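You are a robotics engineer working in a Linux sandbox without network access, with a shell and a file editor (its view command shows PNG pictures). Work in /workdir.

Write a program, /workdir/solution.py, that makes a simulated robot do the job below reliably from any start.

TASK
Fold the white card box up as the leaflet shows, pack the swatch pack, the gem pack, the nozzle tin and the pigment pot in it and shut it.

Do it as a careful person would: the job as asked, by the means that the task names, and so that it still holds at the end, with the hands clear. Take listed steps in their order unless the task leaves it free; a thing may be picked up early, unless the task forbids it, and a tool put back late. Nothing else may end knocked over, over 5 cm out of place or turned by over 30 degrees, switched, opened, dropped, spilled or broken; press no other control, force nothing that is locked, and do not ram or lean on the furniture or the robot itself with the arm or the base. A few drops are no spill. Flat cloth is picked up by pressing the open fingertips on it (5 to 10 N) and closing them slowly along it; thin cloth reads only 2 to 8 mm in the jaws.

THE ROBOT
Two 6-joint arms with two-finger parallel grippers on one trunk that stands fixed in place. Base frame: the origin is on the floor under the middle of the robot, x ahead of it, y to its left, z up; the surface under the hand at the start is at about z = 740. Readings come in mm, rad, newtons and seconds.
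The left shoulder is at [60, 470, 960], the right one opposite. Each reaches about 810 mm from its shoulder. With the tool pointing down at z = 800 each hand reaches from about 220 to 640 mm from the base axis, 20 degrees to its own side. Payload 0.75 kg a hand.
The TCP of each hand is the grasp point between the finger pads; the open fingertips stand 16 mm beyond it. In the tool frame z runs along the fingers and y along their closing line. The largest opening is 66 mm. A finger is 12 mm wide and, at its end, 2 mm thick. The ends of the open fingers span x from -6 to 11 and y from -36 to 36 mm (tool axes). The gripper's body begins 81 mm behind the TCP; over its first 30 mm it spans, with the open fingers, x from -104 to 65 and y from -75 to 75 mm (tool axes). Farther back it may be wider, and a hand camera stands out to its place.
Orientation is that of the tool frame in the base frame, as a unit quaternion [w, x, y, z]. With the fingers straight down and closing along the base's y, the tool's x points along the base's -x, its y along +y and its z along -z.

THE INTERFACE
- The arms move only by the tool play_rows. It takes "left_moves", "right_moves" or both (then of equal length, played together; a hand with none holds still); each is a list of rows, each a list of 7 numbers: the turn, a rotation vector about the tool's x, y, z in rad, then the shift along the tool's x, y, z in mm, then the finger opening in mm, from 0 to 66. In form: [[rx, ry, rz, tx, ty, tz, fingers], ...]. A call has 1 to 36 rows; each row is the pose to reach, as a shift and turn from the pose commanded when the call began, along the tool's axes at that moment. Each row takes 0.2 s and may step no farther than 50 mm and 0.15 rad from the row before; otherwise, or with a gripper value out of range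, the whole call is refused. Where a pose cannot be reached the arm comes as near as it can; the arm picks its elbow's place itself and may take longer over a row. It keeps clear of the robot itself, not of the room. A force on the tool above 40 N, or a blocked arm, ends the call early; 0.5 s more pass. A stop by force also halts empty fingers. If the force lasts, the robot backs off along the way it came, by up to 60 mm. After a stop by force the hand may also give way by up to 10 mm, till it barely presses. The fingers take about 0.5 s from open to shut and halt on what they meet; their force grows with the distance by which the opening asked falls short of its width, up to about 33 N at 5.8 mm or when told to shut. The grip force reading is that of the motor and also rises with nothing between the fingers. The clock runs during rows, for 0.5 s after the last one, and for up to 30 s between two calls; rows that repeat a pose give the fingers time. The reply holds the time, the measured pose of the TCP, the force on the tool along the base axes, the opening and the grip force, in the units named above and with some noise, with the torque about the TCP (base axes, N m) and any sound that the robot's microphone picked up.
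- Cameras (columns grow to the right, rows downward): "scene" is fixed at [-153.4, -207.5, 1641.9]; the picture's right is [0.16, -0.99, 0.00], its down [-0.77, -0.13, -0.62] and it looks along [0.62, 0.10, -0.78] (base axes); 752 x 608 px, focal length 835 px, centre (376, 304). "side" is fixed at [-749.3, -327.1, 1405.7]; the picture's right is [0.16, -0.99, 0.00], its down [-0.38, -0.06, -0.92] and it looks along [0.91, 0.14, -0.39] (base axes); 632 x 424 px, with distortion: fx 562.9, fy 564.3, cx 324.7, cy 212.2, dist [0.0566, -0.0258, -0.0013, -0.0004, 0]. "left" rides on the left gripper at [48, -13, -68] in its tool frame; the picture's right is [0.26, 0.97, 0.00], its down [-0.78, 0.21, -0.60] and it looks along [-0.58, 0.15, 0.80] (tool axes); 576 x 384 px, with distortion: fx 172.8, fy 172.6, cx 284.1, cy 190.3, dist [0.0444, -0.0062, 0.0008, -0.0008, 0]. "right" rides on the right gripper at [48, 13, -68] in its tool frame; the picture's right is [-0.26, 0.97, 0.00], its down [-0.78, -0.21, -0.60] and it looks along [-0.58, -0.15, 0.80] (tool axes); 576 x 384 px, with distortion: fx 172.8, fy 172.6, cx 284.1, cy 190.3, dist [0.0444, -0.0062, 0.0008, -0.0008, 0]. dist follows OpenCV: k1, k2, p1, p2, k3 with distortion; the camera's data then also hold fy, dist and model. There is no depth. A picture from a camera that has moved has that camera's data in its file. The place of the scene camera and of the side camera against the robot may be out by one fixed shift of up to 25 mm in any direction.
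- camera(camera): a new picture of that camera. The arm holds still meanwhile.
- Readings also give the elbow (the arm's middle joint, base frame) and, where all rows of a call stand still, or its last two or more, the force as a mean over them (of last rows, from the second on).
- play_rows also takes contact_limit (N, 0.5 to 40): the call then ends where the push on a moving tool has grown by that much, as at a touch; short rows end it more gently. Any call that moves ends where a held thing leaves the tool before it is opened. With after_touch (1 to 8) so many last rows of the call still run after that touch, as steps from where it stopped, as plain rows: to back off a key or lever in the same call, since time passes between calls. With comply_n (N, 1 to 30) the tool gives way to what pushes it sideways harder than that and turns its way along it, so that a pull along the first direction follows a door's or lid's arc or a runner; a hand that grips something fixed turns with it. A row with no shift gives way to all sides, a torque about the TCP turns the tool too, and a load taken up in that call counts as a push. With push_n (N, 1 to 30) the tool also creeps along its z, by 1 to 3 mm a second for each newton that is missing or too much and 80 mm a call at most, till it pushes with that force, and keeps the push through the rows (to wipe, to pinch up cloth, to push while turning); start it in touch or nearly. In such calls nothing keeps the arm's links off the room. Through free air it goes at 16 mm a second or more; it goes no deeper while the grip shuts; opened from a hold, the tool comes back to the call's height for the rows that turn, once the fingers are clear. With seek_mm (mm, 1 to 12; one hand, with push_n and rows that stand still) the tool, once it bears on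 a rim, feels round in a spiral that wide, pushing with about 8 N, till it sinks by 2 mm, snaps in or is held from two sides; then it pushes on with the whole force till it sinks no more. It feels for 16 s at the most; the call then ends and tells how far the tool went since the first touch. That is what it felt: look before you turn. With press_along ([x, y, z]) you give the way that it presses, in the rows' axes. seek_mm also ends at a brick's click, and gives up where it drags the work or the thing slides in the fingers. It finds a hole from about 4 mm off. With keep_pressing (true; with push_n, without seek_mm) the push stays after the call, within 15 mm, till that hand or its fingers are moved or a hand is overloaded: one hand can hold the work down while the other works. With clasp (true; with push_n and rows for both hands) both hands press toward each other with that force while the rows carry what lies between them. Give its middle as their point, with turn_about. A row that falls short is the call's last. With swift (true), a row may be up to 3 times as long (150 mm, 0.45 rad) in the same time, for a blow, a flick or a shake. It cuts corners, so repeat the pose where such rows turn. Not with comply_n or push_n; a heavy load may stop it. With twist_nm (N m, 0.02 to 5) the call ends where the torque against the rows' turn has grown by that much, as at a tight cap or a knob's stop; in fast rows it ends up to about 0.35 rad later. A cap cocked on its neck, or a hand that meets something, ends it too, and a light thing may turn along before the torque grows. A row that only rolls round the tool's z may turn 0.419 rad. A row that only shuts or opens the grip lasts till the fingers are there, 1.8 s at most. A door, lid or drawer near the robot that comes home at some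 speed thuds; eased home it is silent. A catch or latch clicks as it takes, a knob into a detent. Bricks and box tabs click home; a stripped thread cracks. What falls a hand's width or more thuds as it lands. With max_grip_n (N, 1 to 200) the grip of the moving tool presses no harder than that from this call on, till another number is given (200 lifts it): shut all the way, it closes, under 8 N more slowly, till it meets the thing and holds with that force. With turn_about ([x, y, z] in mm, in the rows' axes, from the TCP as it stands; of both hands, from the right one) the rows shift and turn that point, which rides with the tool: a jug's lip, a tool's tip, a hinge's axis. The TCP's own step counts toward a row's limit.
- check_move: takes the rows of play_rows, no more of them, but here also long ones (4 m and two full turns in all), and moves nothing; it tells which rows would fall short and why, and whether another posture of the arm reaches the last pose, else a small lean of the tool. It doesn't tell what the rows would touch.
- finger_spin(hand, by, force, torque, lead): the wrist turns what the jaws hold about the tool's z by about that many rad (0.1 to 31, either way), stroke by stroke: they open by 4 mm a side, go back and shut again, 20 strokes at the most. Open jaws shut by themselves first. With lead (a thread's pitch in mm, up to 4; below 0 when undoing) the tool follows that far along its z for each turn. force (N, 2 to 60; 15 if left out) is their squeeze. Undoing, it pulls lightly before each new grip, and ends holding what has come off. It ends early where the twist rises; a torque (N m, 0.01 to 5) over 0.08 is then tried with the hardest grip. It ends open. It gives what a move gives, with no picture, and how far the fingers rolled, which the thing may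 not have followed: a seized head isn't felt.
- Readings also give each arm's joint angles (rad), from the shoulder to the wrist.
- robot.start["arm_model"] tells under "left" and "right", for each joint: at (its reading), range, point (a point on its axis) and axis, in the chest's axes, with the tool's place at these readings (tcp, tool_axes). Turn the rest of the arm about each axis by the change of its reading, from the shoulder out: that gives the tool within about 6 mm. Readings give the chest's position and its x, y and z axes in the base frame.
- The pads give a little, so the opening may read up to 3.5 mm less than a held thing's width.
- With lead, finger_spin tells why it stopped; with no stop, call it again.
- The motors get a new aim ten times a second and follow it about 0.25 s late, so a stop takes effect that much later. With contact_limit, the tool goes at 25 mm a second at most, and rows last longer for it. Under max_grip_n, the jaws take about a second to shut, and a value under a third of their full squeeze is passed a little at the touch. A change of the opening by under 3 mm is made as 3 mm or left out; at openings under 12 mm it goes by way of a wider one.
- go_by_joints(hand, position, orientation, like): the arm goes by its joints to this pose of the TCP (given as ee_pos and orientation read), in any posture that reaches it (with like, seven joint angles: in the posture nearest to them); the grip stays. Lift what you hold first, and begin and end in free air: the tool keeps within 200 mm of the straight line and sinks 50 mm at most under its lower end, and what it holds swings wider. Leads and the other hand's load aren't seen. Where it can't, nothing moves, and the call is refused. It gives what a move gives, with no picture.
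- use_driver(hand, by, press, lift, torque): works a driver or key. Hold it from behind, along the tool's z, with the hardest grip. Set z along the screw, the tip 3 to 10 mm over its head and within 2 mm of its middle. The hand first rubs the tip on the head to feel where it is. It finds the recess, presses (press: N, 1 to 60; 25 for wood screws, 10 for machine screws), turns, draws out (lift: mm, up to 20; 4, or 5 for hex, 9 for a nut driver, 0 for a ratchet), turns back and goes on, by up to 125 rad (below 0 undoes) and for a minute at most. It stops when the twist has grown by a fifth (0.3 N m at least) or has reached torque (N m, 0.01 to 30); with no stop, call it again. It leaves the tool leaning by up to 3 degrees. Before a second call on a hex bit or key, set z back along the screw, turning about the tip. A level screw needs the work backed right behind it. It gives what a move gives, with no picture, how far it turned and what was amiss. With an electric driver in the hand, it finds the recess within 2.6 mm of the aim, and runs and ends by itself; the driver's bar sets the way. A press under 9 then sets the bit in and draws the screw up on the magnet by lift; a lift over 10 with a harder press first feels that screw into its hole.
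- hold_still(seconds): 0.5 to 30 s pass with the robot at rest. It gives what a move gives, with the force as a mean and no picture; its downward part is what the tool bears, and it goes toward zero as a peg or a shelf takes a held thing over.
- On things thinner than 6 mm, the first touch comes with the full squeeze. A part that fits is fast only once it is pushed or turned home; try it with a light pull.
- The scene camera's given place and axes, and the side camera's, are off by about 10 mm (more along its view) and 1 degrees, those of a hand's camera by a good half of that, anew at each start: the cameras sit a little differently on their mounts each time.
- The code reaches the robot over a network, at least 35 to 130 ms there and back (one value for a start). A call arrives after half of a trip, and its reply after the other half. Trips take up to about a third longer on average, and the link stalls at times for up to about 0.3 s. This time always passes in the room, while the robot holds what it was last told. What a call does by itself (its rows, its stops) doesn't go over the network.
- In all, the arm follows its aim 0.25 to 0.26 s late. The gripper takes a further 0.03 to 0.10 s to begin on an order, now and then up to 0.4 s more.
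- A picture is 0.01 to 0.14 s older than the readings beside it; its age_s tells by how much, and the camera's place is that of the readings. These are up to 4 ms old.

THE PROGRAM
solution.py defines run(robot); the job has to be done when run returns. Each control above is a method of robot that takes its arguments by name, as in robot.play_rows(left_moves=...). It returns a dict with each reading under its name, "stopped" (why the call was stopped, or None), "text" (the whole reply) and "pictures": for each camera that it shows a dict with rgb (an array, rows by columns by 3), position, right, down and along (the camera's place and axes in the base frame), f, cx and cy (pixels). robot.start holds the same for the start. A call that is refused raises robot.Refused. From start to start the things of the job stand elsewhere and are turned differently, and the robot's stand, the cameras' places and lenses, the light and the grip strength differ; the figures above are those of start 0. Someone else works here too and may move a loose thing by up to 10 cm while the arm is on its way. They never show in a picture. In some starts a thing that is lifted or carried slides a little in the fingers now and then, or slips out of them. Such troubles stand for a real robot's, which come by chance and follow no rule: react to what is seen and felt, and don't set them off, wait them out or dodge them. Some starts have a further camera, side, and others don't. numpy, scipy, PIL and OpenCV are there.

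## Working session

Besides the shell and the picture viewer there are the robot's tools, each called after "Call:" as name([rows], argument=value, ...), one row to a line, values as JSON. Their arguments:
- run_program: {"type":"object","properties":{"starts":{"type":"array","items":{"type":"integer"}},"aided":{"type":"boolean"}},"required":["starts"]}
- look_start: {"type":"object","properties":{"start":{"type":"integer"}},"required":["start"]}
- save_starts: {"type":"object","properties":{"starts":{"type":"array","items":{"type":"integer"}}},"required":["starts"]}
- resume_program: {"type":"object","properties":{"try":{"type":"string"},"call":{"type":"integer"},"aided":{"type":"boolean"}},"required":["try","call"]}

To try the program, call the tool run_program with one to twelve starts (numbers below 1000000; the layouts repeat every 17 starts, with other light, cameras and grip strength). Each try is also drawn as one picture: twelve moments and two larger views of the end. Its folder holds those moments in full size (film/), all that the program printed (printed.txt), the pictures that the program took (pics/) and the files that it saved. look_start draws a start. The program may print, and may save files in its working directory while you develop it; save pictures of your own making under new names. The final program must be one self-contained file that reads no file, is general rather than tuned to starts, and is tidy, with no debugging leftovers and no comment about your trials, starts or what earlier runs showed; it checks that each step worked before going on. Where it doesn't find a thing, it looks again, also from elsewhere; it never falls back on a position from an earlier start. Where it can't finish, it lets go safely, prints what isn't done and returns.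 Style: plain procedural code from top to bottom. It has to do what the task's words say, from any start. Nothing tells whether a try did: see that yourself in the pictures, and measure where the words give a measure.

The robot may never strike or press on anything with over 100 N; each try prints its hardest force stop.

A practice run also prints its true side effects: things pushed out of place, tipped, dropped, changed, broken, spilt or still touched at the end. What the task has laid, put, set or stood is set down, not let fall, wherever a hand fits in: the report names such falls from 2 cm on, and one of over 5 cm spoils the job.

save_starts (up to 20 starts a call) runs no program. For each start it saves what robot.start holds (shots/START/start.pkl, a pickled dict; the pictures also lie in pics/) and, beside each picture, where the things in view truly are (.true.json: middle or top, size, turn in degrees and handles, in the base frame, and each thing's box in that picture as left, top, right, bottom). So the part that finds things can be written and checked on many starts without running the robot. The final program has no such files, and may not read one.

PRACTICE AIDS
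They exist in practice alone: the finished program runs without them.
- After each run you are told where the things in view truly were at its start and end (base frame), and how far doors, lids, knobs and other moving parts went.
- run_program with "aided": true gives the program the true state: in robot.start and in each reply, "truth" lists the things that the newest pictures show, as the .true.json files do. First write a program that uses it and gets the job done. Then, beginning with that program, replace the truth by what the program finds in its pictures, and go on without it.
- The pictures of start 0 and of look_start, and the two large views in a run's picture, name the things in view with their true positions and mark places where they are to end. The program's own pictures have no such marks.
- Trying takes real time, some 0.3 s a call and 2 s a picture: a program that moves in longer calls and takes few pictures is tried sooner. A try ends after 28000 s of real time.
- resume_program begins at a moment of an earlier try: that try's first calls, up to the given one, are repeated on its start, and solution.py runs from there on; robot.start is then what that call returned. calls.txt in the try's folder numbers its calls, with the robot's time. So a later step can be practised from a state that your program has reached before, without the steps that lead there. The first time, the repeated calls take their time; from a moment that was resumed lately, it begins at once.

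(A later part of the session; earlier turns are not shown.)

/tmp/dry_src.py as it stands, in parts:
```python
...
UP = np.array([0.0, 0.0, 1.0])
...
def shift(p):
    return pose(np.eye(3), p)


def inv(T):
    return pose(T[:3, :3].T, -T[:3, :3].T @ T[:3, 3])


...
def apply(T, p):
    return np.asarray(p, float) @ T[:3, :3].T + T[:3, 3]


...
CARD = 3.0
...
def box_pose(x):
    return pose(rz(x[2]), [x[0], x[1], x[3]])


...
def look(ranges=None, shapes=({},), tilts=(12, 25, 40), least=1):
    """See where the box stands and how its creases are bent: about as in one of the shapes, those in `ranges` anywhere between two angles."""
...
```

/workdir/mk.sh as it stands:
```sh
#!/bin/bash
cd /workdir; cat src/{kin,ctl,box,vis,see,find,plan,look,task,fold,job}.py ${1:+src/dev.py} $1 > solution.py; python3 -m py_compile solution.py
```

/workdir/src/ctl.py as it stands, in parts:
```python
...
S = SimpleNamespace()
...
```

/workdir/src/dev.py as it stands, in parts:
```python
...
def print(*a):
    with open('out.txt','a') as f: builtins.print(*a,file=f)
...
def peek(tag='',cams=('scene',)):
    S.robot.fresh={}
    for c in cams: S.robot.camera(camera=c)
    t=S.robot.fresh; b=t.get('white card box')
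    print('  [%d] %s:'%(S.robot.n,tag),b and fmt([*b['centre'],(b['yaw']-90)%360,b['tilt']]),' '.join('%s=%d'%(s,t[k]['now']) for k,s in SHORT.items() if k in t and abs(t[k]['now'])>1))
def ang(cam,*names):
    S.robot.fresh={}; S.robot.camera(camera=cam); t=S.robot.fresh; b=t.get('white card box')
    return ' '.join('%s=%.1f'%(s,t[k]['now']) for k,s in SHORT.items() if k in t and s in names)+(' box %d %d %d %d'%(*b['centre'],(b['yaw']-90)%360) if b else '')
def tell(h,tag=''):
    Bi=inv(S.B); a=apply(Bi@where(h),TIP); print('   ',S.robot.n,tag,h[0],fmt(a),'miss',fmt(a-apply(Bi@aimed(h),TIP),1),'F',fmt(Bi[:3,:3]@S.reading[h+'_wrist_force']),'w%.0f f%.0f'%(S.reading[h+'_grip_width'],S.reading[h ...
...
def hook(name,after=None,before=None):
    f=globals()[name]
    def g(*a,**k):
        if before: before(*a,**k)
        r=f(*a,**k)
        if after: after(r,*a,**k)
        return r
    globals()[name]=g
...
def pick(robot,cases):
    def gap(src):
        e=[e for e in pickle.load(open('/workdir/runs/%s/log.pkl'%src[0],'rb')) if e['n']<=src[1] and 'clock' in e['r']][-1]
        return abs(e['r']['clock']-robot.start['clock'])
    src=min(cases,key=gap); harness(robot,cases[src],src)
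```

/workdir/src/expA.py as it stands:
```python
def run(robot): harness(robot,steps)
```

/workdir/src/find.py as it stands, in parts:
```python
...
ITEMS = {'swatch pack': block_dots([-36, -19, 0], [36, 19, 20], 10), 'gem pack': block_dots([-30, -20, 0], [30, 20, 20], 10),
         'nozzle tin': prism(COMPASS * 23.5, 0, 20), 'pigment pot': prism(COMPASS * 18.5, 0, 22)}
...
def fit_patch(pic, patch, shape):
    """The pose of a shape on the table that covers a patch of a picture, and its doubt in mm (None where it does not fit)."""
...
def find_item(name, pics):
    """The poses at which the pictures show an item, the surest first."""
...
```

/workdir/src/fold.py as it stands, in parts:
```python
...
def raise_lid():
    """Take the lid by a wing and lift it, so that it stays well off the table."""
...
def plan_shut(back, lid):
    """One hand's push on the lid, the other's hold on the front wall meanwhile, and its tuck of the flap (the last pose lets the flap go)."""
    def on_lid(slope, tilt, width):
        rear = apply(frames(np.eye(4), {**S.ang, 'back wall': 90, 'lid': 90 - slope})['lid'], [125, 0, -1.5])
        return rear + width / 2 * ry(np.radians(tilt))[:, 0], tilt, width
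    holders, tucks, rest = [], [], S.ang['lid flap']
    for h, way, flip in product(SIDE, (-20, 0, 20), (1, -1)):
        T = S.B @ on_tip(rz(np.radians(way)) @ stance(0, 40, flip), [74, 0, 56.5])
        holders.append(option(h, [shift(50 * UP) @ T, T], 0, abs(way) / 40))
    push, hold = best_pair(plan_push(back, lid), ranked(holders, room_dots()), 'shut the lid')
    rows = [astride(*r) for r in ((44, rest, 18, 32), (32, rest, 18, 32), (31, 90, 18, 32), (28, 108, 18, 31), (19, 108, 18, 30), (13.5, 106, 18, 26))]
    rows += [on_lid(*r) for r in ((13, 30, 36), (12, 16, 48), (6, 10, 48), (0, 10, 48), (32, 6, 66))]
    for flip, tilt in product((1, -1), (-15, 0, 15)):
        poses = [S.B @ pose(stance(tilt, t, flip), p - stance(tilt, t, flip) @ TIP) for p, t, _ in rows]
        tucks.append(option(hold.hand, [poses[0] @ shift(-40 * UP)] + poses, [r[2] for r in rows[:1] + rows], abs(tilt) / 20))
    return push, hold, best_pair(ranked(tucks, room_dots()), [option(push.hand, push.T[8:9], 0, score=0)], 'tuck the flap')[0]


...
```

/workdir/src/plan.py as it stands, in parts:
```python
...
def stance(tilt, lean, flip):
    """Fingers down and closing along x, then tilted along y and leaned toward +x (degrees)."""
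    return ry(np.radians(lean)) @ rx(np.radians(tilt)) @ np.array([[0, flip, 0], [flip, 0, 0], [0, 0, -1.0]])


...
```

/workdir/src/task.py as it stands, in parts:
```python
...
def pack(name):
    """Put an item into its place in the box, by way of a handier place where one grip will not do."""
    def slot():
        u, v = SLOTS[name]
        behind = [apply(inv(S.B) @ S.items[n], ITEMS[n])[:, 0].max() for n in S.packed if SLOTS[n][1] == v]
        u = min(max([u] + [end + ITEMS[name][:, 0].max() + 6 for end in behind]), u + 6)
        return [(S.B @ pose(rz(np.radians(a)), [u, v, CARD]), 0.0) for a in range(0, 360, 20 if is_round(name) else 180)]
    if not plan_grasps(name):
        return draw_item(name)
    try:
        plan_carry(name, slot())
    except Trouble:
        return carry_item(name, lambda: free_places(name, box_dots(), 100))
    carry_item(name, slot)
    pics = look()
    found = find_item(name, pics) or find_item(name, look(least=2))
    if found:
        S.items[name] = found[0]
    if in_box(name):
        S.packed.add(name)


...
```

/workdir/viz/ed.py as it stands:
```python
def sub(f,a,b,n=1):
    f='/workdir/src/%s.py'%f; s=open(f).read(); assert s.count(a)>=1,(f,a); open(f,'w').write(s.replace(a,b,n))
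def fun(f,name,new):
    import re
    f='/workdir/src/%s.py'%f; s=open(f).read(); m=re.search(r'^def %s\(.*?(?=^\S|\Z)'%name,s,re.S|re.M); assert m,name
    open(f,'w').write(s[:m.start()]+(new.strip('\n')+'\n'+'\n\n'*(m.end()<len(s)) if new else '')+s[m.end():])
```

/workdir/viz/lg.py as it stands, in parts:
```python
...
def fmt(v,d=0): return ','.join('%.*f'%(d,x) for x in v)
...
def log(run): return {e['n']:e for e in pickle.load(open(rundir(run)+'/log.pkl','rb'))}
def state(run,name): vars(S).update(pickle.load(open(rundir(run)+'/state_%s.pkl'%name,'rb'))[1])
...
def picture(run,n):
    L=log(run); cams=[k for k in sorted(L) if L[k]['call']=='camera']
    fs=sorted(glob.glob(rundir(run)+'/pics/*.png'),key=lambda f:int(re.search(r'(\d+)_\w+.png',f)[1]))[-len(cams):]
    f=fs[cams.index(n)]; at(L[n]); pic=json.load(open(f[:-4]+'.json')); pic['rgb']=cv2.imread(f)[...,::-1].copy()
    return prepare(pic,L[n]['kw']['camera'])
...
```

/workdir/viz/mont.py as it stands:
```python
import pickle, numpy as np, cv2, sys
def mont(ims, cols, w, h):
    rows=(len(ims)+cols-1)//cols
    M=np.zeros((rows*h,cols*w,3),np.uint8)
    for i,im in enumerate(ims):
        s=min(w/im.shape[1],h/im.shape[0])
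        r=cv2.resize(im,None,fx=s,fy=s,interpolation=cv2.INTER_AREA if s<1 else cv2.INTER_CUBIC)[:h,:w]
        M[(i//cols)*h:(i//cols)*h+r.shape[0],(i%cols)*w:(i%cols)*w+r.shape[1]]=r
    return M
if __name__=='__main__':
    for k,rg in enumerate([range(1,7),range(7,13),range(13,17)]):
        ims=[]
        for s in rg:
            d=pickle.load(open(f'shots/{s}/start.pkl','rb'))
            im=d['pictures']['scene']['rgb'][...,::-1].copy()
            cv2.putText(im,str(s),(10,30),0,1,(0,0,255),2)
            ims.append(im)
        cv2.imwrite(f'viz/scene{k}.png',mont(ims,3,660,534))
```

```bash
cd /workdir && ./out.sh 061_start3 6 | cut -c1-900; python3 viz/lg.py 061_start3 558 590 | cut -c1-190; python3 viz/lg.py 061_start3 436 456 | cut -c1-190
```

```text
##### 061_start3
S3@111 [111] nip_up S+ 3 -> 413,2,92 S+=4 [136] nip_up S+ 3 ##143 !! row 1 (left hand): FORCE 43 N -> 413,1,92 S+=4 [151] nip_up S+ 3 -> 413,0,92 S+=62 [175] lay_over S+ 155 -> 418,-2,92 S+=78 [188] lay_over S+ 160 -> 425,-2,92 S+=84 F+=0/-5 B+=0/-4 [203] nip_up S- 3 [203] slide_leg -> 406,-8,88 F+=0/-5 B+=0/-4 -> 405,-11,86 S-=59 F+=0/-5 B+=0/-4 [248] lay_over S- 155 -> 400,-10,86 S-=78 F+=0/-5 B+=0/-4 [261] lay_over S- 160 -> 394,-8,86 S-=83 F+=0/-5 B+=0/-4
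S6@461 [461] nip_up W+ 3 -> 400,-11,85 W+=60/nan [487] lay_over W+ 162 -> 405,-9,86 W+=89/nan [503] nip_up W- 3 -> 405,-9,86 W-=58/nan [529] lay_over W- 162 -> 399,-9,85 W-=88 [542] nip_up flap 3 -> 403,-8,84 flap=59 [566] raise_lid -> 401,-6,84 B-=87 bw=20
558 move<nip_up<work |l 378,126,330 miss 2.3,2.9,0.4 F -0,0,-0 w66.0/66 f0 |r -289,1,2 miss -2.3,1.3,0.3 F -5,3,9 w40.7/0 f0 
559 lean<nip_up<work |r -286,1,2 miss 0.7,1.5,0.2 F -2,4,16 w32.2/0 f4 
560 move<nip_up<work |r -276,2,9 miss 4.5,2.1,-3.5 F -1,1,10 w17.8/0 f10 
561 wait<nip_up<work<attem 
562 move<nip_up<work |r -298,1,2 miss 0.4,0.9,0.3 F 1,0,13 w56.5/57 f0 
563 move<lift_off<nip_up |r -298,-0,8 miss 0.0,-0.2,0.5 F 2,-3,-3 w56.8/57 f0 
564 move<lift_off<nip_up |r -298,0,72 miss -0.1,0.2,-0.1 F -0,0,-4 w56.8/57 f0 
565 swing<travel<look |r -181,14,269 miss 1.7,-1.5,-2.0 F 0,-1,-3 w65.8/66 f0 
566 camera right
567 swing<travel<park<hold |l 376,133,330 miss 2.3,3.1,0.5 F 0,-1,1 w66.0/66 f0 |r -371,54,325 miss 1.4,-0.8,-2.4 F 2,-4,2 w65.8/66 f0 
568 swing<travel<press<hol |l 11,-20,76 miss 0.3,1.6,1.5 F 5,5,1 w60.0/60 f0 |r -373,56,324 miss -0.8,1.0,-3.0 F 2,-3,2 w65.8/66 f0 
569 camera left
570 move<arrive<press<hold |l 11,-19,10 miss 0.8,2.6,-2.1 F 3,1,2 w60.0/60 f0 
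571 settle<arrive<press<ho |l 9,-22,13 miss -0.9,-0.7,0.9 F -1,-1,1 w60.0/60 f0 
572 move<press<hold_for<ra |l 7,-24,7 miss -3.1,-2.5,3.3 F 6,6,1 w60.0/60 f0 
573 lean<press<hold_for<ra |l 7,-24,5 miss -2.9,-2.3,1.3 F -4,-5,20 w59.8/60 f0 
574 swing<travel<hold_for< |r -200,84,87 miss 1.0,0.9,1.3 F 0,-2,2 w29.8/30 f0 
575 move<arrive<hold_for<r |r -199,83,29 miss 2.0,0.5,0.8 F 1,-0,3 w29.8/30 f0 
576 settle<arrive<hold_for |r -202,83,29 miss -0.8,0.2,0.3 F 1,-0,3 w29.8/30 f0 
577 move<raise_lid<attempt |r -202,84,25 miss -1.5,0.9,-0.5 F -1,1,2 w29.8/30 f0 
578 set_grip<raise_lid<att |r -202,83,25 miss -1.3,-0.1,-0.9 F 1,-2,6 w1.9/0 f33 
579 move<raise_lid<attempt |r -108,81,121 miss -5.1,-1.7,5.5 F -13,6,7 w1.9/0 f33 
580 wait<raise_lid<attempt |r -107,81,122 miss -3.9,-1.4,5.8 F -11,4,6 w1.9/0 f33 
581 move<raise_lid<attempt |r -161,82,90 miss 3.4,-0.6,2.5 F 9,-4,-2 w1.9/0 f33 
582 set_grip<raise_lid<att |r -161,82,90 miss 3.2,-0.6,2.3 F 0,-0,1 w29.8/30 f0 
583 move<raise_lid<attempt |r -152,79,145 miss -0.9,-0.2,-1.5 F 0,-0,-3 w29.8/30 f0 
584 move<lift_off<raise_li |l 8,-24,15 miss -2.4,-2.6,5.0 F -5,-7,-3 w60.0/60 f0 |r -152,79,146 miss -0.1,-0.5,-0.6 F 0,-0,-3 w29.8/30 f0 
585 move<lift_off<raise_li |l 9,-23,79 miss -1.7,-1.8,5.9 F 0,-0,-3 w60.0/60 f0 |r -151,79,147 miss 0.1,-0.4,0.1 F 0,-1,-4 w29.8/30 f0 
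586 swing<travel<park<look |l 374,128,328 miss 1.1,-2.1,-1.7 F -1,-3,2 w60.0/60 f0 |r -151,79,148 miss 0.6,-0.7,1.2 F 1,-1,-3 w29.8/30 f0 
587 swing<travel<look |l 376,129,328 miss 2.3,-0.8,-1.9 F -2,-3,2 w60.0/60 f0 |r -69,39,219 miss 0.7,0.4,1.5 F -7,3,-2 w65.8/66 f0 
588 camera right
589 wait<mark<steps<harnes |l 373,129,328 miss 2.5,-0.5,-1.9 F 0,-3,0 w60.0/60 f0 |r -71,37,219 miss 1.1,0.2,1.8 F -6,3,-1 w65.8/66 f0 
590 swing<travel<park<hove |l 373,130,328 miss 2.6,-0.0,-2.2 F -1,-2,1 w60.0/60 f0 |r -373,52,324 miss 1.9,-0.1,-3.2 F 2,-4,2 w65.8/66 f0 
436 set_grip<lock_front<at |l 67,-33,32 miss -5.7,-2.9,15.3 F 3,2,22 w20.8/0 f28 |r -31,44,3 miss -1.1,0.3,0.8 F 1,-0,24 w26.8/26 f0 
437 wait<lock_front<attemp |l 72,-34,28 miss -0.6,-3.7,11.5 F 10,10,19 w7.9/0 f32 
438 lean<lock_front<attemp 
439 wait<lock_front<attemp 
440 lean<lock_front<attemp 
441 move<lift_off<lock_fro |r -33,45,7 miss -2.6,1.2,-1.6 F 2,-1,-3 w26.9/26 f0 
442 move<lift_off<lock_fro |r -30,43,75 miss -0.3,-0.6,2.0 F -1,0,-2 w26.9/26 f0 
443 swing<travel<lock_fron |r 35,77,157 miss -35.8,15.0,58.8 F 1,-1,2 w0.0/0 f0 
444 swing<travel<lock_fron |r 70,62,101 miss -0.7,0.3,2.1 F -7,2,1 w0.0/0 f0 
445 move<arrive<lock_front |r 68,61,66 miss -2.2,-1.2,-0.0 F -2,0,2 w0.0/0 f0 
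446 settle<arrive<lock_fro |r 73,64,66 miss 2.1,1.8,-0.0 F 1,-0,2 w0.0/0 f0 
447 settle<arrive<lock_fro |r 71,62,66 miss 0.2,-0.3,-0.5 F 2,0,1 w0.0/0 f0 
448 move<lock_front<attemp |r 71,61,61 miss 0.3,-0.8,3.2 F -1,1,5 w0.0/0 f0 
449 lean<lock_front<attemp |r 71,62,60 miss 0.5,-0.3,2.3 F 3,2,31 w0.0/0 f0 
450 set_grip<lock_front<at |l 71,-35,25 miss -1.5,-4.5,8.4 F 6,7,11 w9.0/0 f8 |r 70,62,58 miss -0.8,-0.2,0.2 F 2,1,26 w0.0/0 f0 click, click
451 wait<lock_front<attemp 
452 move<lift_off<lock_fro |r 67,61,61 miss -3.6,-0.9,-2.2 F -1,0,-4 w0.0/0 f0 
453 move<lift_off<lock_fro |r 72,60,129 miss 1.2,-2.2,1.4 F -0,0,-2 w0.0/0 f0 
454 lean<lock_front<attemp |l 71,-34,24 miss -1.3,-4.1,7.7 F 3,4,6 w9.0/0 f9 |r 72,60,129 miss 1.6,-2.2,2.0 F -1,-0,-3 w0.0/0 f0 
455 set_grip<lock_front<at |l 72,-34,23 miss -0.9,-3.9,7.1 F -4,-4,-0 w30.0/30 f0 |r 72,60,130 miss 1.9,-2.4,2.8 F 0,0,-3 w0.0/0 f0 
456 move<lift_off<lock_fro |l 71,-35,28 miss -1.5,-5.2,6.1 F 2,2,-2 w30.0/30 f0 |r 73,59,131 miss 2.0,-2.6,3.6 F 0,-0,-3 w0.0/0 f0 
```

```bash
cd /workdir && python3 - <<'EOF'
exec(open('/workdir/viz/lg.py').read().split("if __name__")[0])
for run in ['060_start16','061_start1','061_start3','061_start5','061_start9','061_start12']:
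    L=log(run); out=[]; clock=0
    for n in sorted(L):
        clock=L[n]['r'].get('clock',clock)
        T={t['name'][15:]:t for t in L[n]['r'].get('truth') or []}
        if 'wall top' in T and T['wall top']['now']>60 and L[n]['call']=='camera' and len(out)<9:
            out.append('%d@%d:%.1f'%(n,clock,T['wall top']['now']))
    print(run,' '.join(out))
EOF
grep -h "truly, parts" runs/061_start9/*.txt | head -1 | cut -c1-100; ls runs/061_start9
```

```text
060_start16 436@925:85.7 462@974:85.7 475@999:85.7 499@1044:85.7 514@1074:85.7 538@1120:85.6 541@1127:85.6 560@1164:80.6 564@1171:80.6
061_start1 459@988:83.6 462@997:83.6 474@1014:83.6 476@1016:83.6 485@1028:83.6 512@1082:83.6 527@1116:83.6 551@1162:83.6 567@1195:83.6
061_start3 460@971:83.6 487@1022:83.6 503@1056:83.6 529@1105:83.5 542@1133:83.5 566@1179:83.5 569@1186:83.5 588@1223:77.8 592@1231:77.8
061_start5 409@835:85.4 435@884:85.4 448@909:85.4 474@957:85.4 490@988:85.4 517@1039:85.4 520@1046:85.4 539@1082:78.5 543@1092:78.5
061_start9 455@943:84.5 481@992:84.5 496@1020:84.5 520@1064:84.5 535@1094:84.5 562@1144:84.5 565@1151:84.5 585@1189:84.4 589@1196:84.4
061_start12 582@1218:87.9 608@1268:87.9 621@1294:87.9 646@1342:87.9 659@1370:87.9 683@1416:87.9 686@1423:87.9 703@1457:80.6 706@1461:80.6
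calls.txt
film
film.png
log.pkl
out.txt
pics
printed.txt
solution.py
state_1.key
state_1.pkl
state_2.key
state_2.pkl
state_3.key
state_3.pkl
state_4.key
state_4.pkl
state_5.key
state_5.pkl
state_6.key
state_6.pkl
state_7.key
state_7.pkl
state_8.key
state_8.pkl
```

```bash
cd /workdir && cat > src/expB.py <<'EOF'
def t1():
    def after(r,h,*a,**k):
        if isinstance(h,dict): h=list(h)[0]
        tell(h,ang('left','top','in','fw','bw'))
    for n in ('move','lean','set_grip','swing'): hook(n,after)
    hook('hold_for',None,lambda w,o: print('holder',o.hand,o.width,o.margins,(inv(S.B)@o.T[1]).round(2)))
    raise_lid(); peek('end')
def run(robot): pick(robot,{('061_start3',566):t1})
EOF
./mk.sh src/expB.py
```

```text
(no output)
```

Call:
resume_program(try="061_start3", call=566, aided=true)

```text
start 3: the program ran to its end; ended at 1218 s after 35 calls; force stops 1, the hardest at 43 N; side effects: none; picture: runs/065_start3/film.png
truly, at the start (base frame, mm): white card box middle [378.0, -55.0, 741.0], turned 147.0 degrees; swatch pack middle [516.0, 157.0, 750.0], turned 5.0 degrees; white card box inside top [377.0, -57.0, 743.0], turned 147.0 degrees; gem pack middle [369.0, 270.0, 750.0], turned 121.0 degrees; nozzle tin middle [338.0, 360.0, 750.0], turned 124.0 degrees; pigment pot middle [506.0, 283.0, 751.0], turned -110.0 degrees; white card box right side middle [282.0, 5.0, 741.0], turned to -0.0 degrees (shut 90.0, open 0.0); white card box right back ear middle [227.0, -81.0, 741.0], turned to 0.0 degrees (shut 90.0, open 0.0); white card box right front ear middle [338.0, 92.0, 741.0], turned to -0.0 degrees (shut 90.0, open 0.0); white card box back wall middle [322.0, -143.0, 741.0], turned to -0.0 degrees (shut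 90.0, open 0.0); white card box front wall middle [433.0, 32.0, 741.0], turned to -0.0 degrees (shut 90.0, open 0.0); white card box wall top middle [449.0, 57.0, 741.0], turned to -0.0 degrees (shut 90.0, open 0.0); white card box right lid wing middle [181.0, -173.0, 741.0], turned to 0.0 degrees (shut 90.0, open 0.0); white card box inner wall middle [465.0, 82.0, 741.0], turned to -0.0 degrees (shut 90.0, open 0.0); white card box left side middle [473.0, -116.0, 741.0], turned to -0.0 degrees (shut 90.0, open 0.0); white card box lid middle [269.0, -225.0, 741.0], turned to -0.0 degrees (shut 90.0, open 0.0)
truly, at the end (base frame, mm): white card box middle [403.0, -8.0, 741.0], turned 174.0 degrees; swatch pack middle [574.0, 397.0, 750.0], turned 82.0 degrees; white card box inside top [403.0, -10.0, 743.0], turned 174.0 degrees; gem pack middle [369.0, 270.0, 750.0], turned 121.0 degrees; nozzle tin middle [338.0, 360.0, 750.0], turned 124.0 degrees; pigment pot middle [506.0, 283.0, 751.0], turned -110.0 degrees; white card box wall top middle [411.0, 65.0, 795.0], turned to 77.9 degrees (shut 90.0, open 0.0); white card box inner wall middle [410.0, 61.0, 770.0], turned to 101.2 degrees (shut 90.0, open 0.0); white card box left front ear middle [468.0, 59.0, 769.0], turned to 89.9 degrees (shut 90.0, open 0.0); white card box front wall middle [411.0, 68.0, 768.0], turned to 89.6 degrees (shut 90.0, open 0.0); white card box left side middle [490.0, -17.0, 768.0], turned to 88.5 degrees (shut 90.0, open 0.0); white card box right lid wing middle [302.0, -188.0, 805.0], turned to 88.7 degrees (shut 90.0, open 0.0); white card box left back ear middle [453.0, -89.0, 769.0], turned to 86.8 degrees (shut 90.0, open 0.0); white card box right front ear middle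 [354.0, 70.0, 769.0], turned to 89.6 degrees (shut 90.0, open 0.0); white card box right side middle [317.0, 0.0, 768.0], turned to 89.0 degrees (shut 90.0, open 0.0); white card box right back ear middle [338.0, -77.0, 769.0], turned to 85.9 degrees (shut 90.0, open 0.0)
truly, parts that move: white card box right side turns from 90 (shut) to 0 (open) degrees: -0 at the start, -0 to 143.4 on the way, 89 at the end; white card box right back ear turns from 90 (shut) to 0 (open) degrees: 0 at the start, -19.4 to 150.7 on the way, 85.9 at the end; white card box right front ear turns from 90 (shut) to 0 (open) degrees: -0 at the start, -19.4 to 149.3 on the way, 89.6 at the end; white card box back wall turns from 90 (shut) to 0 (open) degrees: -0 at the start, -0.3 to 20.5 on the way, 20.5 at the end; white card box front wall turns from 90 (shut) to 0 (open) degrees: -0 at the start, -0.1 to 94.5 on the way, 89.6 at the end; white card box wall top turns from 90 (shut) to 0 (open) degrees: -0 at the start, -0.1 to 85.1 on the way, 77.9 at the end; white card box right lid wing turns from 90 (shut) to 0 (open) degrees: 0 at the start, 0 to 154.4 on the way, 88.7 at the end; white card box inner wall turns from 90 (shut) to 0 (open) degrees: -0 at the start, -0 to 120.7 on the way, 101.2 at the end
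=89 S-=88 F+=89 F-=89 B+=85 B-=86 fw=89 top=77 in=101 W+=88
```

```bash
cd /workdir && cat runs/065_start3/out.txt | cut -c1-150 | sed 's/ 741 / /; s/box //'
```

```text
from ('061_start3', 566) step 6
  [566] raise_lid 
holder left [60. 60.] [39.2 57.5 99.   9.8] [[ -0.9   0.1  -0.3  18.6]
 [  0.1   1.    0.1 -22.6]
 [  0.3   0.   -0.9  18.6]
 [  0.    0.    0.    1. ]]
    568 top=83.5 bw=-0.0 404 -9 742 84 r -371,54,325 miss 1.3,-0.9,-2.3 F 2,-4,2 w66 f0
    570 fw=89.5 top=83.5 in=95.7 bw=-0.0 404 -9 742 84 l 11,-19,77 miss 0.9,2.0,2.1 F 4,6,0 w60 f0
    573 fw=89.5 top=83.5 in=95.7 bw=-0.0 404 -9 742 84 l 10,-19,11 miss 0.1,2.3,-1.8 F 1,2,2 w60 f0
    576 fw=89.5 top=83.5 in=95.7 bw=-0.0 404 -9 742 84 l 9,-22,7 miss -1.0,-1.1,3.1 F 4,4,2 w60 f0
    578 fw=89.5 top=83.5 in=95.7 bw=0.0 404 -9 84 l 9,-23,5 miss -1.0,-1.8,1.2 F -2,-4,20 w60 f0
    580 fw=89.5 top=83.5 in=95.7 bw=0.0 404 -9 84 r -200,84,87 miss 1.1,0.9,1.2 F -0,0,2 w30 f0
    582 fw=89.5 top=83.5 in=95.7 404 -9 84 r -199,83,29 miss 1.8,0.3,0.9 F 1,-2,2 w30 f0
    585 fw=89.5 top=83.5 in=95.7 404 -9 84 r -201,83,26 miss -0.1,0.3,0.2 F 0,-0,2 w30 f0
    587 fw=89.5 top=83.5 in=95.7 404 -9 84 r -201,82,25 miss -0.4,-0.2,-0.4 F 1,-3,3 w2 f33
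    589 fw=89.6 top=77.9 in=101.2 404 -9 84 r -108,81,121 miss -4.3,-1.4,5.1 F -11,5,6 w2 f33
    592 fw=89.6 top=77.9 in=101.2 404 -9 84 r -161,82,90 miss 3.5,-0.4,2.5 F 9,-4,-1 w2 f33
    594 fw=89.6 top=77.9 in=101.2 404 -9 84 r -161,82,90 miss 3.2,-0.6,2.3 F 0,-1,-0 w30 f0
    596 fw=89.6 top=77.9 in=101.2 bw=20.4 404 -9 84 r -152,80,145 miss -0.7,0.3,-2.0 F 1,0,-4 w30 f0
    598 fw=89.6 top=77.9 in=101.2 bw=20.5 403 -8 84 l 9,-24,14 miss -1.1,-3.0,4.7 F -6,-6,-4 w60 f0
    600 fw=89.6 top=77.9 in=101.2 403 -8 84 l 10,-23,79 miss -0.5,-1.8,5.9 F -2,-2,-2 w60 f0
  [601] end: 403,-8,741,84,0 S+=89 S-=88 F+=89 F-=89 B+=85 B-=86 fw=89 top=77 in=101 W+=88
```

```bash
cd /workdir && python3 - <<'EOF'
exec(open('/workdir/viz/ed.py').read())
sub('fold',"stance(0, 40, flip), [74, 0, 56.5])","stance(0, 40, flip), [70.5, 0, 56.5])")
EOF
grep -n "70.5, 0" src/fold.py | cut -c1-120; ./out.sh 061_start12 7 | grep S7 | cut -c1-1500;  ./out.sh 061_start1 7 | grep S7 | cut -c1-1200; sed -n 60,141p src/find.py
```

```text
305:        T = S.B @ on_tip(rz(np.radians(way)) @ stance(0, 40, flip), [70.5, 0, 56.5])
S7@704 [704] carry_item swatch pack hover r ['6,-5:-1'] to 365,-22,743 -> 400,5,86 [723] carry_item gem pack hover r ['4,-2:-1'] to 430,-29,743 -> 400,4,86 [743] carry_item nozzle tin hover l ['9,-7'] to 434,31,743 -> 400,4,86 [764] carry_item pigment pot hover l ['9,-7'] to 370,42,743 -> 403,2,86 [784] carry_item pigment pot hover l ['8,-3'] to 374,41,743 -> 403,2,86 [805] carry_item pigment pot hover l ['9,-8'] to 374,41,743 -> 403,2,86
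S7@632 [632] carry_item swatch pack hover l ['-2,1:1'] to 368,3,743 -> 408,21,78 W+=83/89 [652] carry_item gem pack [655] seek_item gem pack [655] overview hover l ['-1,0:0'] to 432,-17,743 -> 407,21,78 W+=83/89 [689] carry_item nozzle tin hover l ['-4,1'] to 445,43,743 -> 409,21,78 W+=83/89 [712] carry_item pigment pot hover l ['-5,0'] to 385,62,743 -> 408,20,78 W+=83/89
S7@704 [704] carry_item swatch pack hover r ['6,-5:-1'] to 365,-22,743 -> 400,5,86 [723] carry_item gem pack hover r ['4,-2:-1'] to 430,-29,743 -> 400,4,86 [743] carry_item nozzle tin hover l ['9,-7'] to 434,31,743 -> 400,4,86 [764] carry_item pigment pot hover l ['9,-7'] to 370,42,743 -> 403,2,86 [784] carry_item pigment pot hover l ['8,-3'] to 374,41,743 -> 403,2,86 [805] carry_item pigment pot hover l ['9,-8'] to 374,41,743 -> 403,2,86

def search_box(pics, count):
    """Rough poses that the box may have: white within its outline and wood around it."""
    inside, wider = [cells(shadows(np.eye(4), S.ang), np.full(2, -45 * CELL), (91, 91), grow) for grow in (0, 4)]
    wood, white = wood_and_white(pics)
    return match((white - wood) / np.maximum(white + wood, 1), inside / inside.sum() - 1.3 * (wider - inside) / (wider - inside).sum(), count)


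def map_room(pics):
    """The table's edges, the walls that may stand along its far ones, and the leaflet, a board that leans back from its foot."""
    wood, white = wood_and_white(pics)
    box = cells(shadows(S.B, S.ang), grow=2) > 0
    bare = cv2.morphologyEx((wood > np.maximum(white, 0.9)).astype(np.uint8), cv2.MORPH_OPEN, np.ones((3, 3))) > 0
    _, parts = cv2.connectedComponents((bare | box).astype(np.uint8))
    top = (bare & (parts == parts[box][0])).astype(np.uint8)
    rim = GRID[top > cv2.erode(top, np.ones((3, 3)))]
    sides = [np.array([rz(a + k * np.pi / 2)[:, 0] for k in range(4)]) for a in np.radians(np.arange(0, 90, 1))]
    normals = max(sides, key=lambda N: np.exp((rim @ N.T - np.percentile(rim @ N.T, 99, axis=0)).clip(None, 0) / 12).sum())
    S.table = np.c_[normals, -np.percentile(rim @ normals.T, 97, axis=0)]
    S.walls = np.array([e - [0, 0, 0, 30] for e in S.table if max(e @ np.r_[shoulder(h), 1] for h in SIDE) < -90]).reshape(-1, 4)
    template = np.zeros((71, 71), np.float32)
    template[30:43, 3:68] = -1
    template[35:43, 9:62] = 1
    poses = match((on_table(GRID) > 12) * (wood < 0.5) * (white > 0.9) * ~box, template, 12)
    L = max(poses, key=lambda L: unit(L[:3, 3] - S.B[:3, 3]) @ L[:3, 0] > 0.3)
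    board = [(d, w, max(1.42 * d, 0)) for d in np.arange(-6, 190, 13) for w in np.arange(-220, 221, 22)]
    S.leaflet = apply(L, board + [(d, w, z) for d in range(60, 181, 30) for w in (-220, 220) for z in range(0, int(1.4 * d), 30)])


def on_table(P):
    """How far within the table's edges points lie."""
    return -(P @ S.table[:, :3].T + S.table[:, 3]).max(-1)


def fit_patch(pic, patch, shape):
    """The pose of a shape on the table that covers a patch of a picture, and its doubt in mm (None where it does not fit)."""
    C, spots = camera_pose(pic), np.argwhere(patch)[:, ::-1] + 0.5
    extent = (spots @ COMPASS.T).max(0) + 0.3
    size = np.mean(extent + np.roll(extent, 12))
    start = GRID.reshape(-1, 3)[np.linalg.norm(project(pic, C, GRID + 15 * UP) - spots.mean(0), axis=-1).argmin()]

    def miss(x):
        return (project(pic, C, apply(box_pose([*x[:3], S.B[2, 3]]), shape)) @ COMPASS.T).max(0) + x[3] - extent
    fits = [solve(miss, x, x, [100, 100, 0.5, 3], 1.0, 6) for x in [np.r_[start[:2], a, 0] for a in (0, 0.8, 1.6, 2.4)]]
    x, _, r = min(fits, key=lambda fit: np.abs(fit[2]).mean())
    if np.abs(np.sort(r)[:18]).mean() < 0.4 + 0.016 * size and r.max() < 2 + 0.2 * size and abs(x[3]) < 1.3 + 0.035 * size and on_table(np.r_[x[:2], 0]) > -20:
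        return (np.abs(r).mean() + 0.3 * abs(x[3]) + 0.5) * np.linalg.norm(start - C[:3, 3]) / pic['f'], box_pose([*x[:3], S.B[2, 3]])


def find_item(name, pics):
    """The poses at which the pictures show an item, the surest first."""
    found = []
    for pic in pics:
        clear = np.maximum(pic['open'], pic['colour'].std(2) > 0.15 * pic['colour'].mean(2))
        for shape, colour in [p[1:] for p in PATCHES if p[0] == name]:
            mask = cv2.morphologyEx(colour(*np.moveaxis(pic['colour'], 2, 0)).astype(np.uint8), cv2.MORPH_CLOSE, np.ones((3, 3)))
            count, parts, stats, _ = cv2.connectedComponentsWithStats(mask)
            whole = [k for k in range(1, count) if 25 < stats[k, 4] < 30000 and clear[parts == k].mean() > 0.8]
            found += [fit_patch(pic, parts == k, shape) for k in sorted(whole, key=lambda k: -stats[k, 4])[:6]]
    return [B for _, B in sorted(filter(None, found), key=lambda f: f[0])]


def find_blank(pics):
    """Find the flat blank in the pictures and keep those that show it as views for the calibration."""
    tried = []
    for B in search_box(pics, 6):
        fits = [see_flat(pic, B) for pic in pics]
        tried.append((sum(max(f.agree - 0.55 * f.count, 0) for f in fits), B, fits))
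        if sum(f.agree > max(0.75 * f.count, 250) for f in fits) > 1:
            break
    score, S.B, fits = max(tried, key=lambda t: t[0])
    if score < 40:
        raise Trouble('the flat box is not to be seen')
    S.places, S.views = [place_of(S.B)], []
    keep_views(fits)


def keep_views(fits):
    for f in fits:
        f.place = len(S.places) - 1
        S.views += [f] * bool(f.agree > max(70, 0.55 * f.count))
    return calibrate()
```

```bash
cd /workdir && python3 - <<'EOF'
exec(open('/workdir/viz/lg.py').read().split("if __name__")[0])
run='061_start12'; state(run,'6'); L=log(run); ims=[]
for n in range(764,830):
    if n in L and L[n]['call']=='camera':
        pic=picture(run,n); T={t['name']:t for t in L[n]['r']['truth']}
        b=T.get('white card box'); Bt=box_pose([*b['centre'][:2],np.radians(b['yaw']-90),740]) if b else S.B
        f=find_item('pigment pot',[pic])
        s='%d %s %s box err %s'%(n,L[n]['kw']['camera'],L[n]['by'][-3],fmt((S.B-Bt)[:2,3]))
        for k in ITEMS:
            if k in T: s+=' %s %s'%(k[:3],fmt(apply(inv(Bt),T[k]['centre'])))
        print(s,'| est',[fmt(apply(inv(S.B),x[:3,3])) for x in f])
        if 'look' in L[n]['by']: ims.append(pic['rgb'][...,::-1])
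cv2.imwrite('viz/a.png',np.hstack(ims[:3]))
EOF
```

```text
764 right g box err 7,-4 swa -26,32,13 gem -32,-29,13 noz 29,-31,13 pig 215,-157,11 | est []
767 left g box err 7,-4 swa -26,32,13 gem -32,-29,13 noz 29,-31,13 pig 215,-157,11 | est ['214,-156,0']
775 left carry_item box err 7,-4 swa -26,32,13 gem -32,-29,13 noz 29,-31,13 pig 40,34,88 | est []
784 right g box err 4,-3 swa -27,32,13 gem -32,-29,13 noz 29,-29,13 pig 38,35,14 | est ['43,30,0']
787 left g box err 7,-5 swa -27,32,13 gem -32,-29,13 noz 29,-29,13 pig 38,35,14 | est ['40,35,0']
795 left carry_item box err 7,-5 swa -27,32,13 gem -32,-29,13 noz 29,-29,13 pig 42,33,92 | est []
805 right g box err 7,-5 swa -27,32,13 gem -32,-29,13 noz 29,-29,13 pig 41,32,14 | est ['48,31,0']
808 left g box err 7,-5 swa -27,32,13 gem -32,-29,13 noz 29,-29,13 pig 41,32,14 | est ['38,30,0']
817 left carry_item box err 8,-5 swa -26,32,13 gem -31,-29,13 noz 29,-29,13 pig 36,31,92 | est []
826 right g box err 7,-5 swa -26,32,13 gem -32,-29,13 noz 29,-29,13 pig 34,32,14 | est ['41,32,0']
```

View /workdir/viz/a.png

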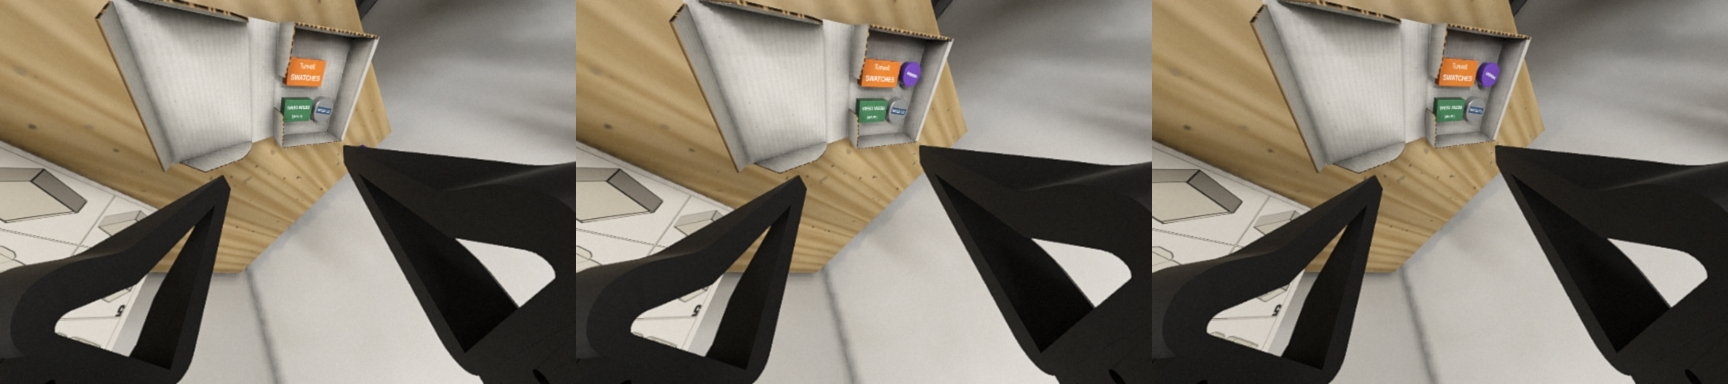

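```bash
cd /workdir && python3 - <<'EOF'
exec(open('/workdir/viz/ed.py').read())
sub('find','''def find_item(name, pics):
    """The poses at which the pictures show an item, the surest first."""''','''def find_item(name, pics, floor=0.0):
    """The poses at which the pictures show an item that lies `floor` mm above the table, the surest first."""''')
sub('find',"fit_patch(pic, parts == k, shape) for","fit_patch(pic, parts == k, shape + floor * UP) for")
sub('find',"return [B for _, B in sorted(filter(None, found)","return [shift(floor * UP) @ B for _, B in sorted(filter(None, found)")
sub('task',"""    pics = look()
    found = find_item(name, pics) or find_item(name, look(least=2))
""","""    found = find_item(name, look(), CARD) or find_item(name, look(least=2), CARD)
""")
EOF
python3 - <<'EOF'
exec(open('/workdir/viz/lg.py').read().split("if __name__")[0])
run='061_start12'; state(run,'6'); L=log(run)
for n in (784,805,826):
    pic=picture(run,n); print([fmt(apply(inv(S.B),x[:3,3])) for x in find_item('pigment pot',[pic],CARD)])
EOF
./mk.sh src/expA.py
```

```text
['41,30,3']
['45,32,3']
['39,33,3']
```

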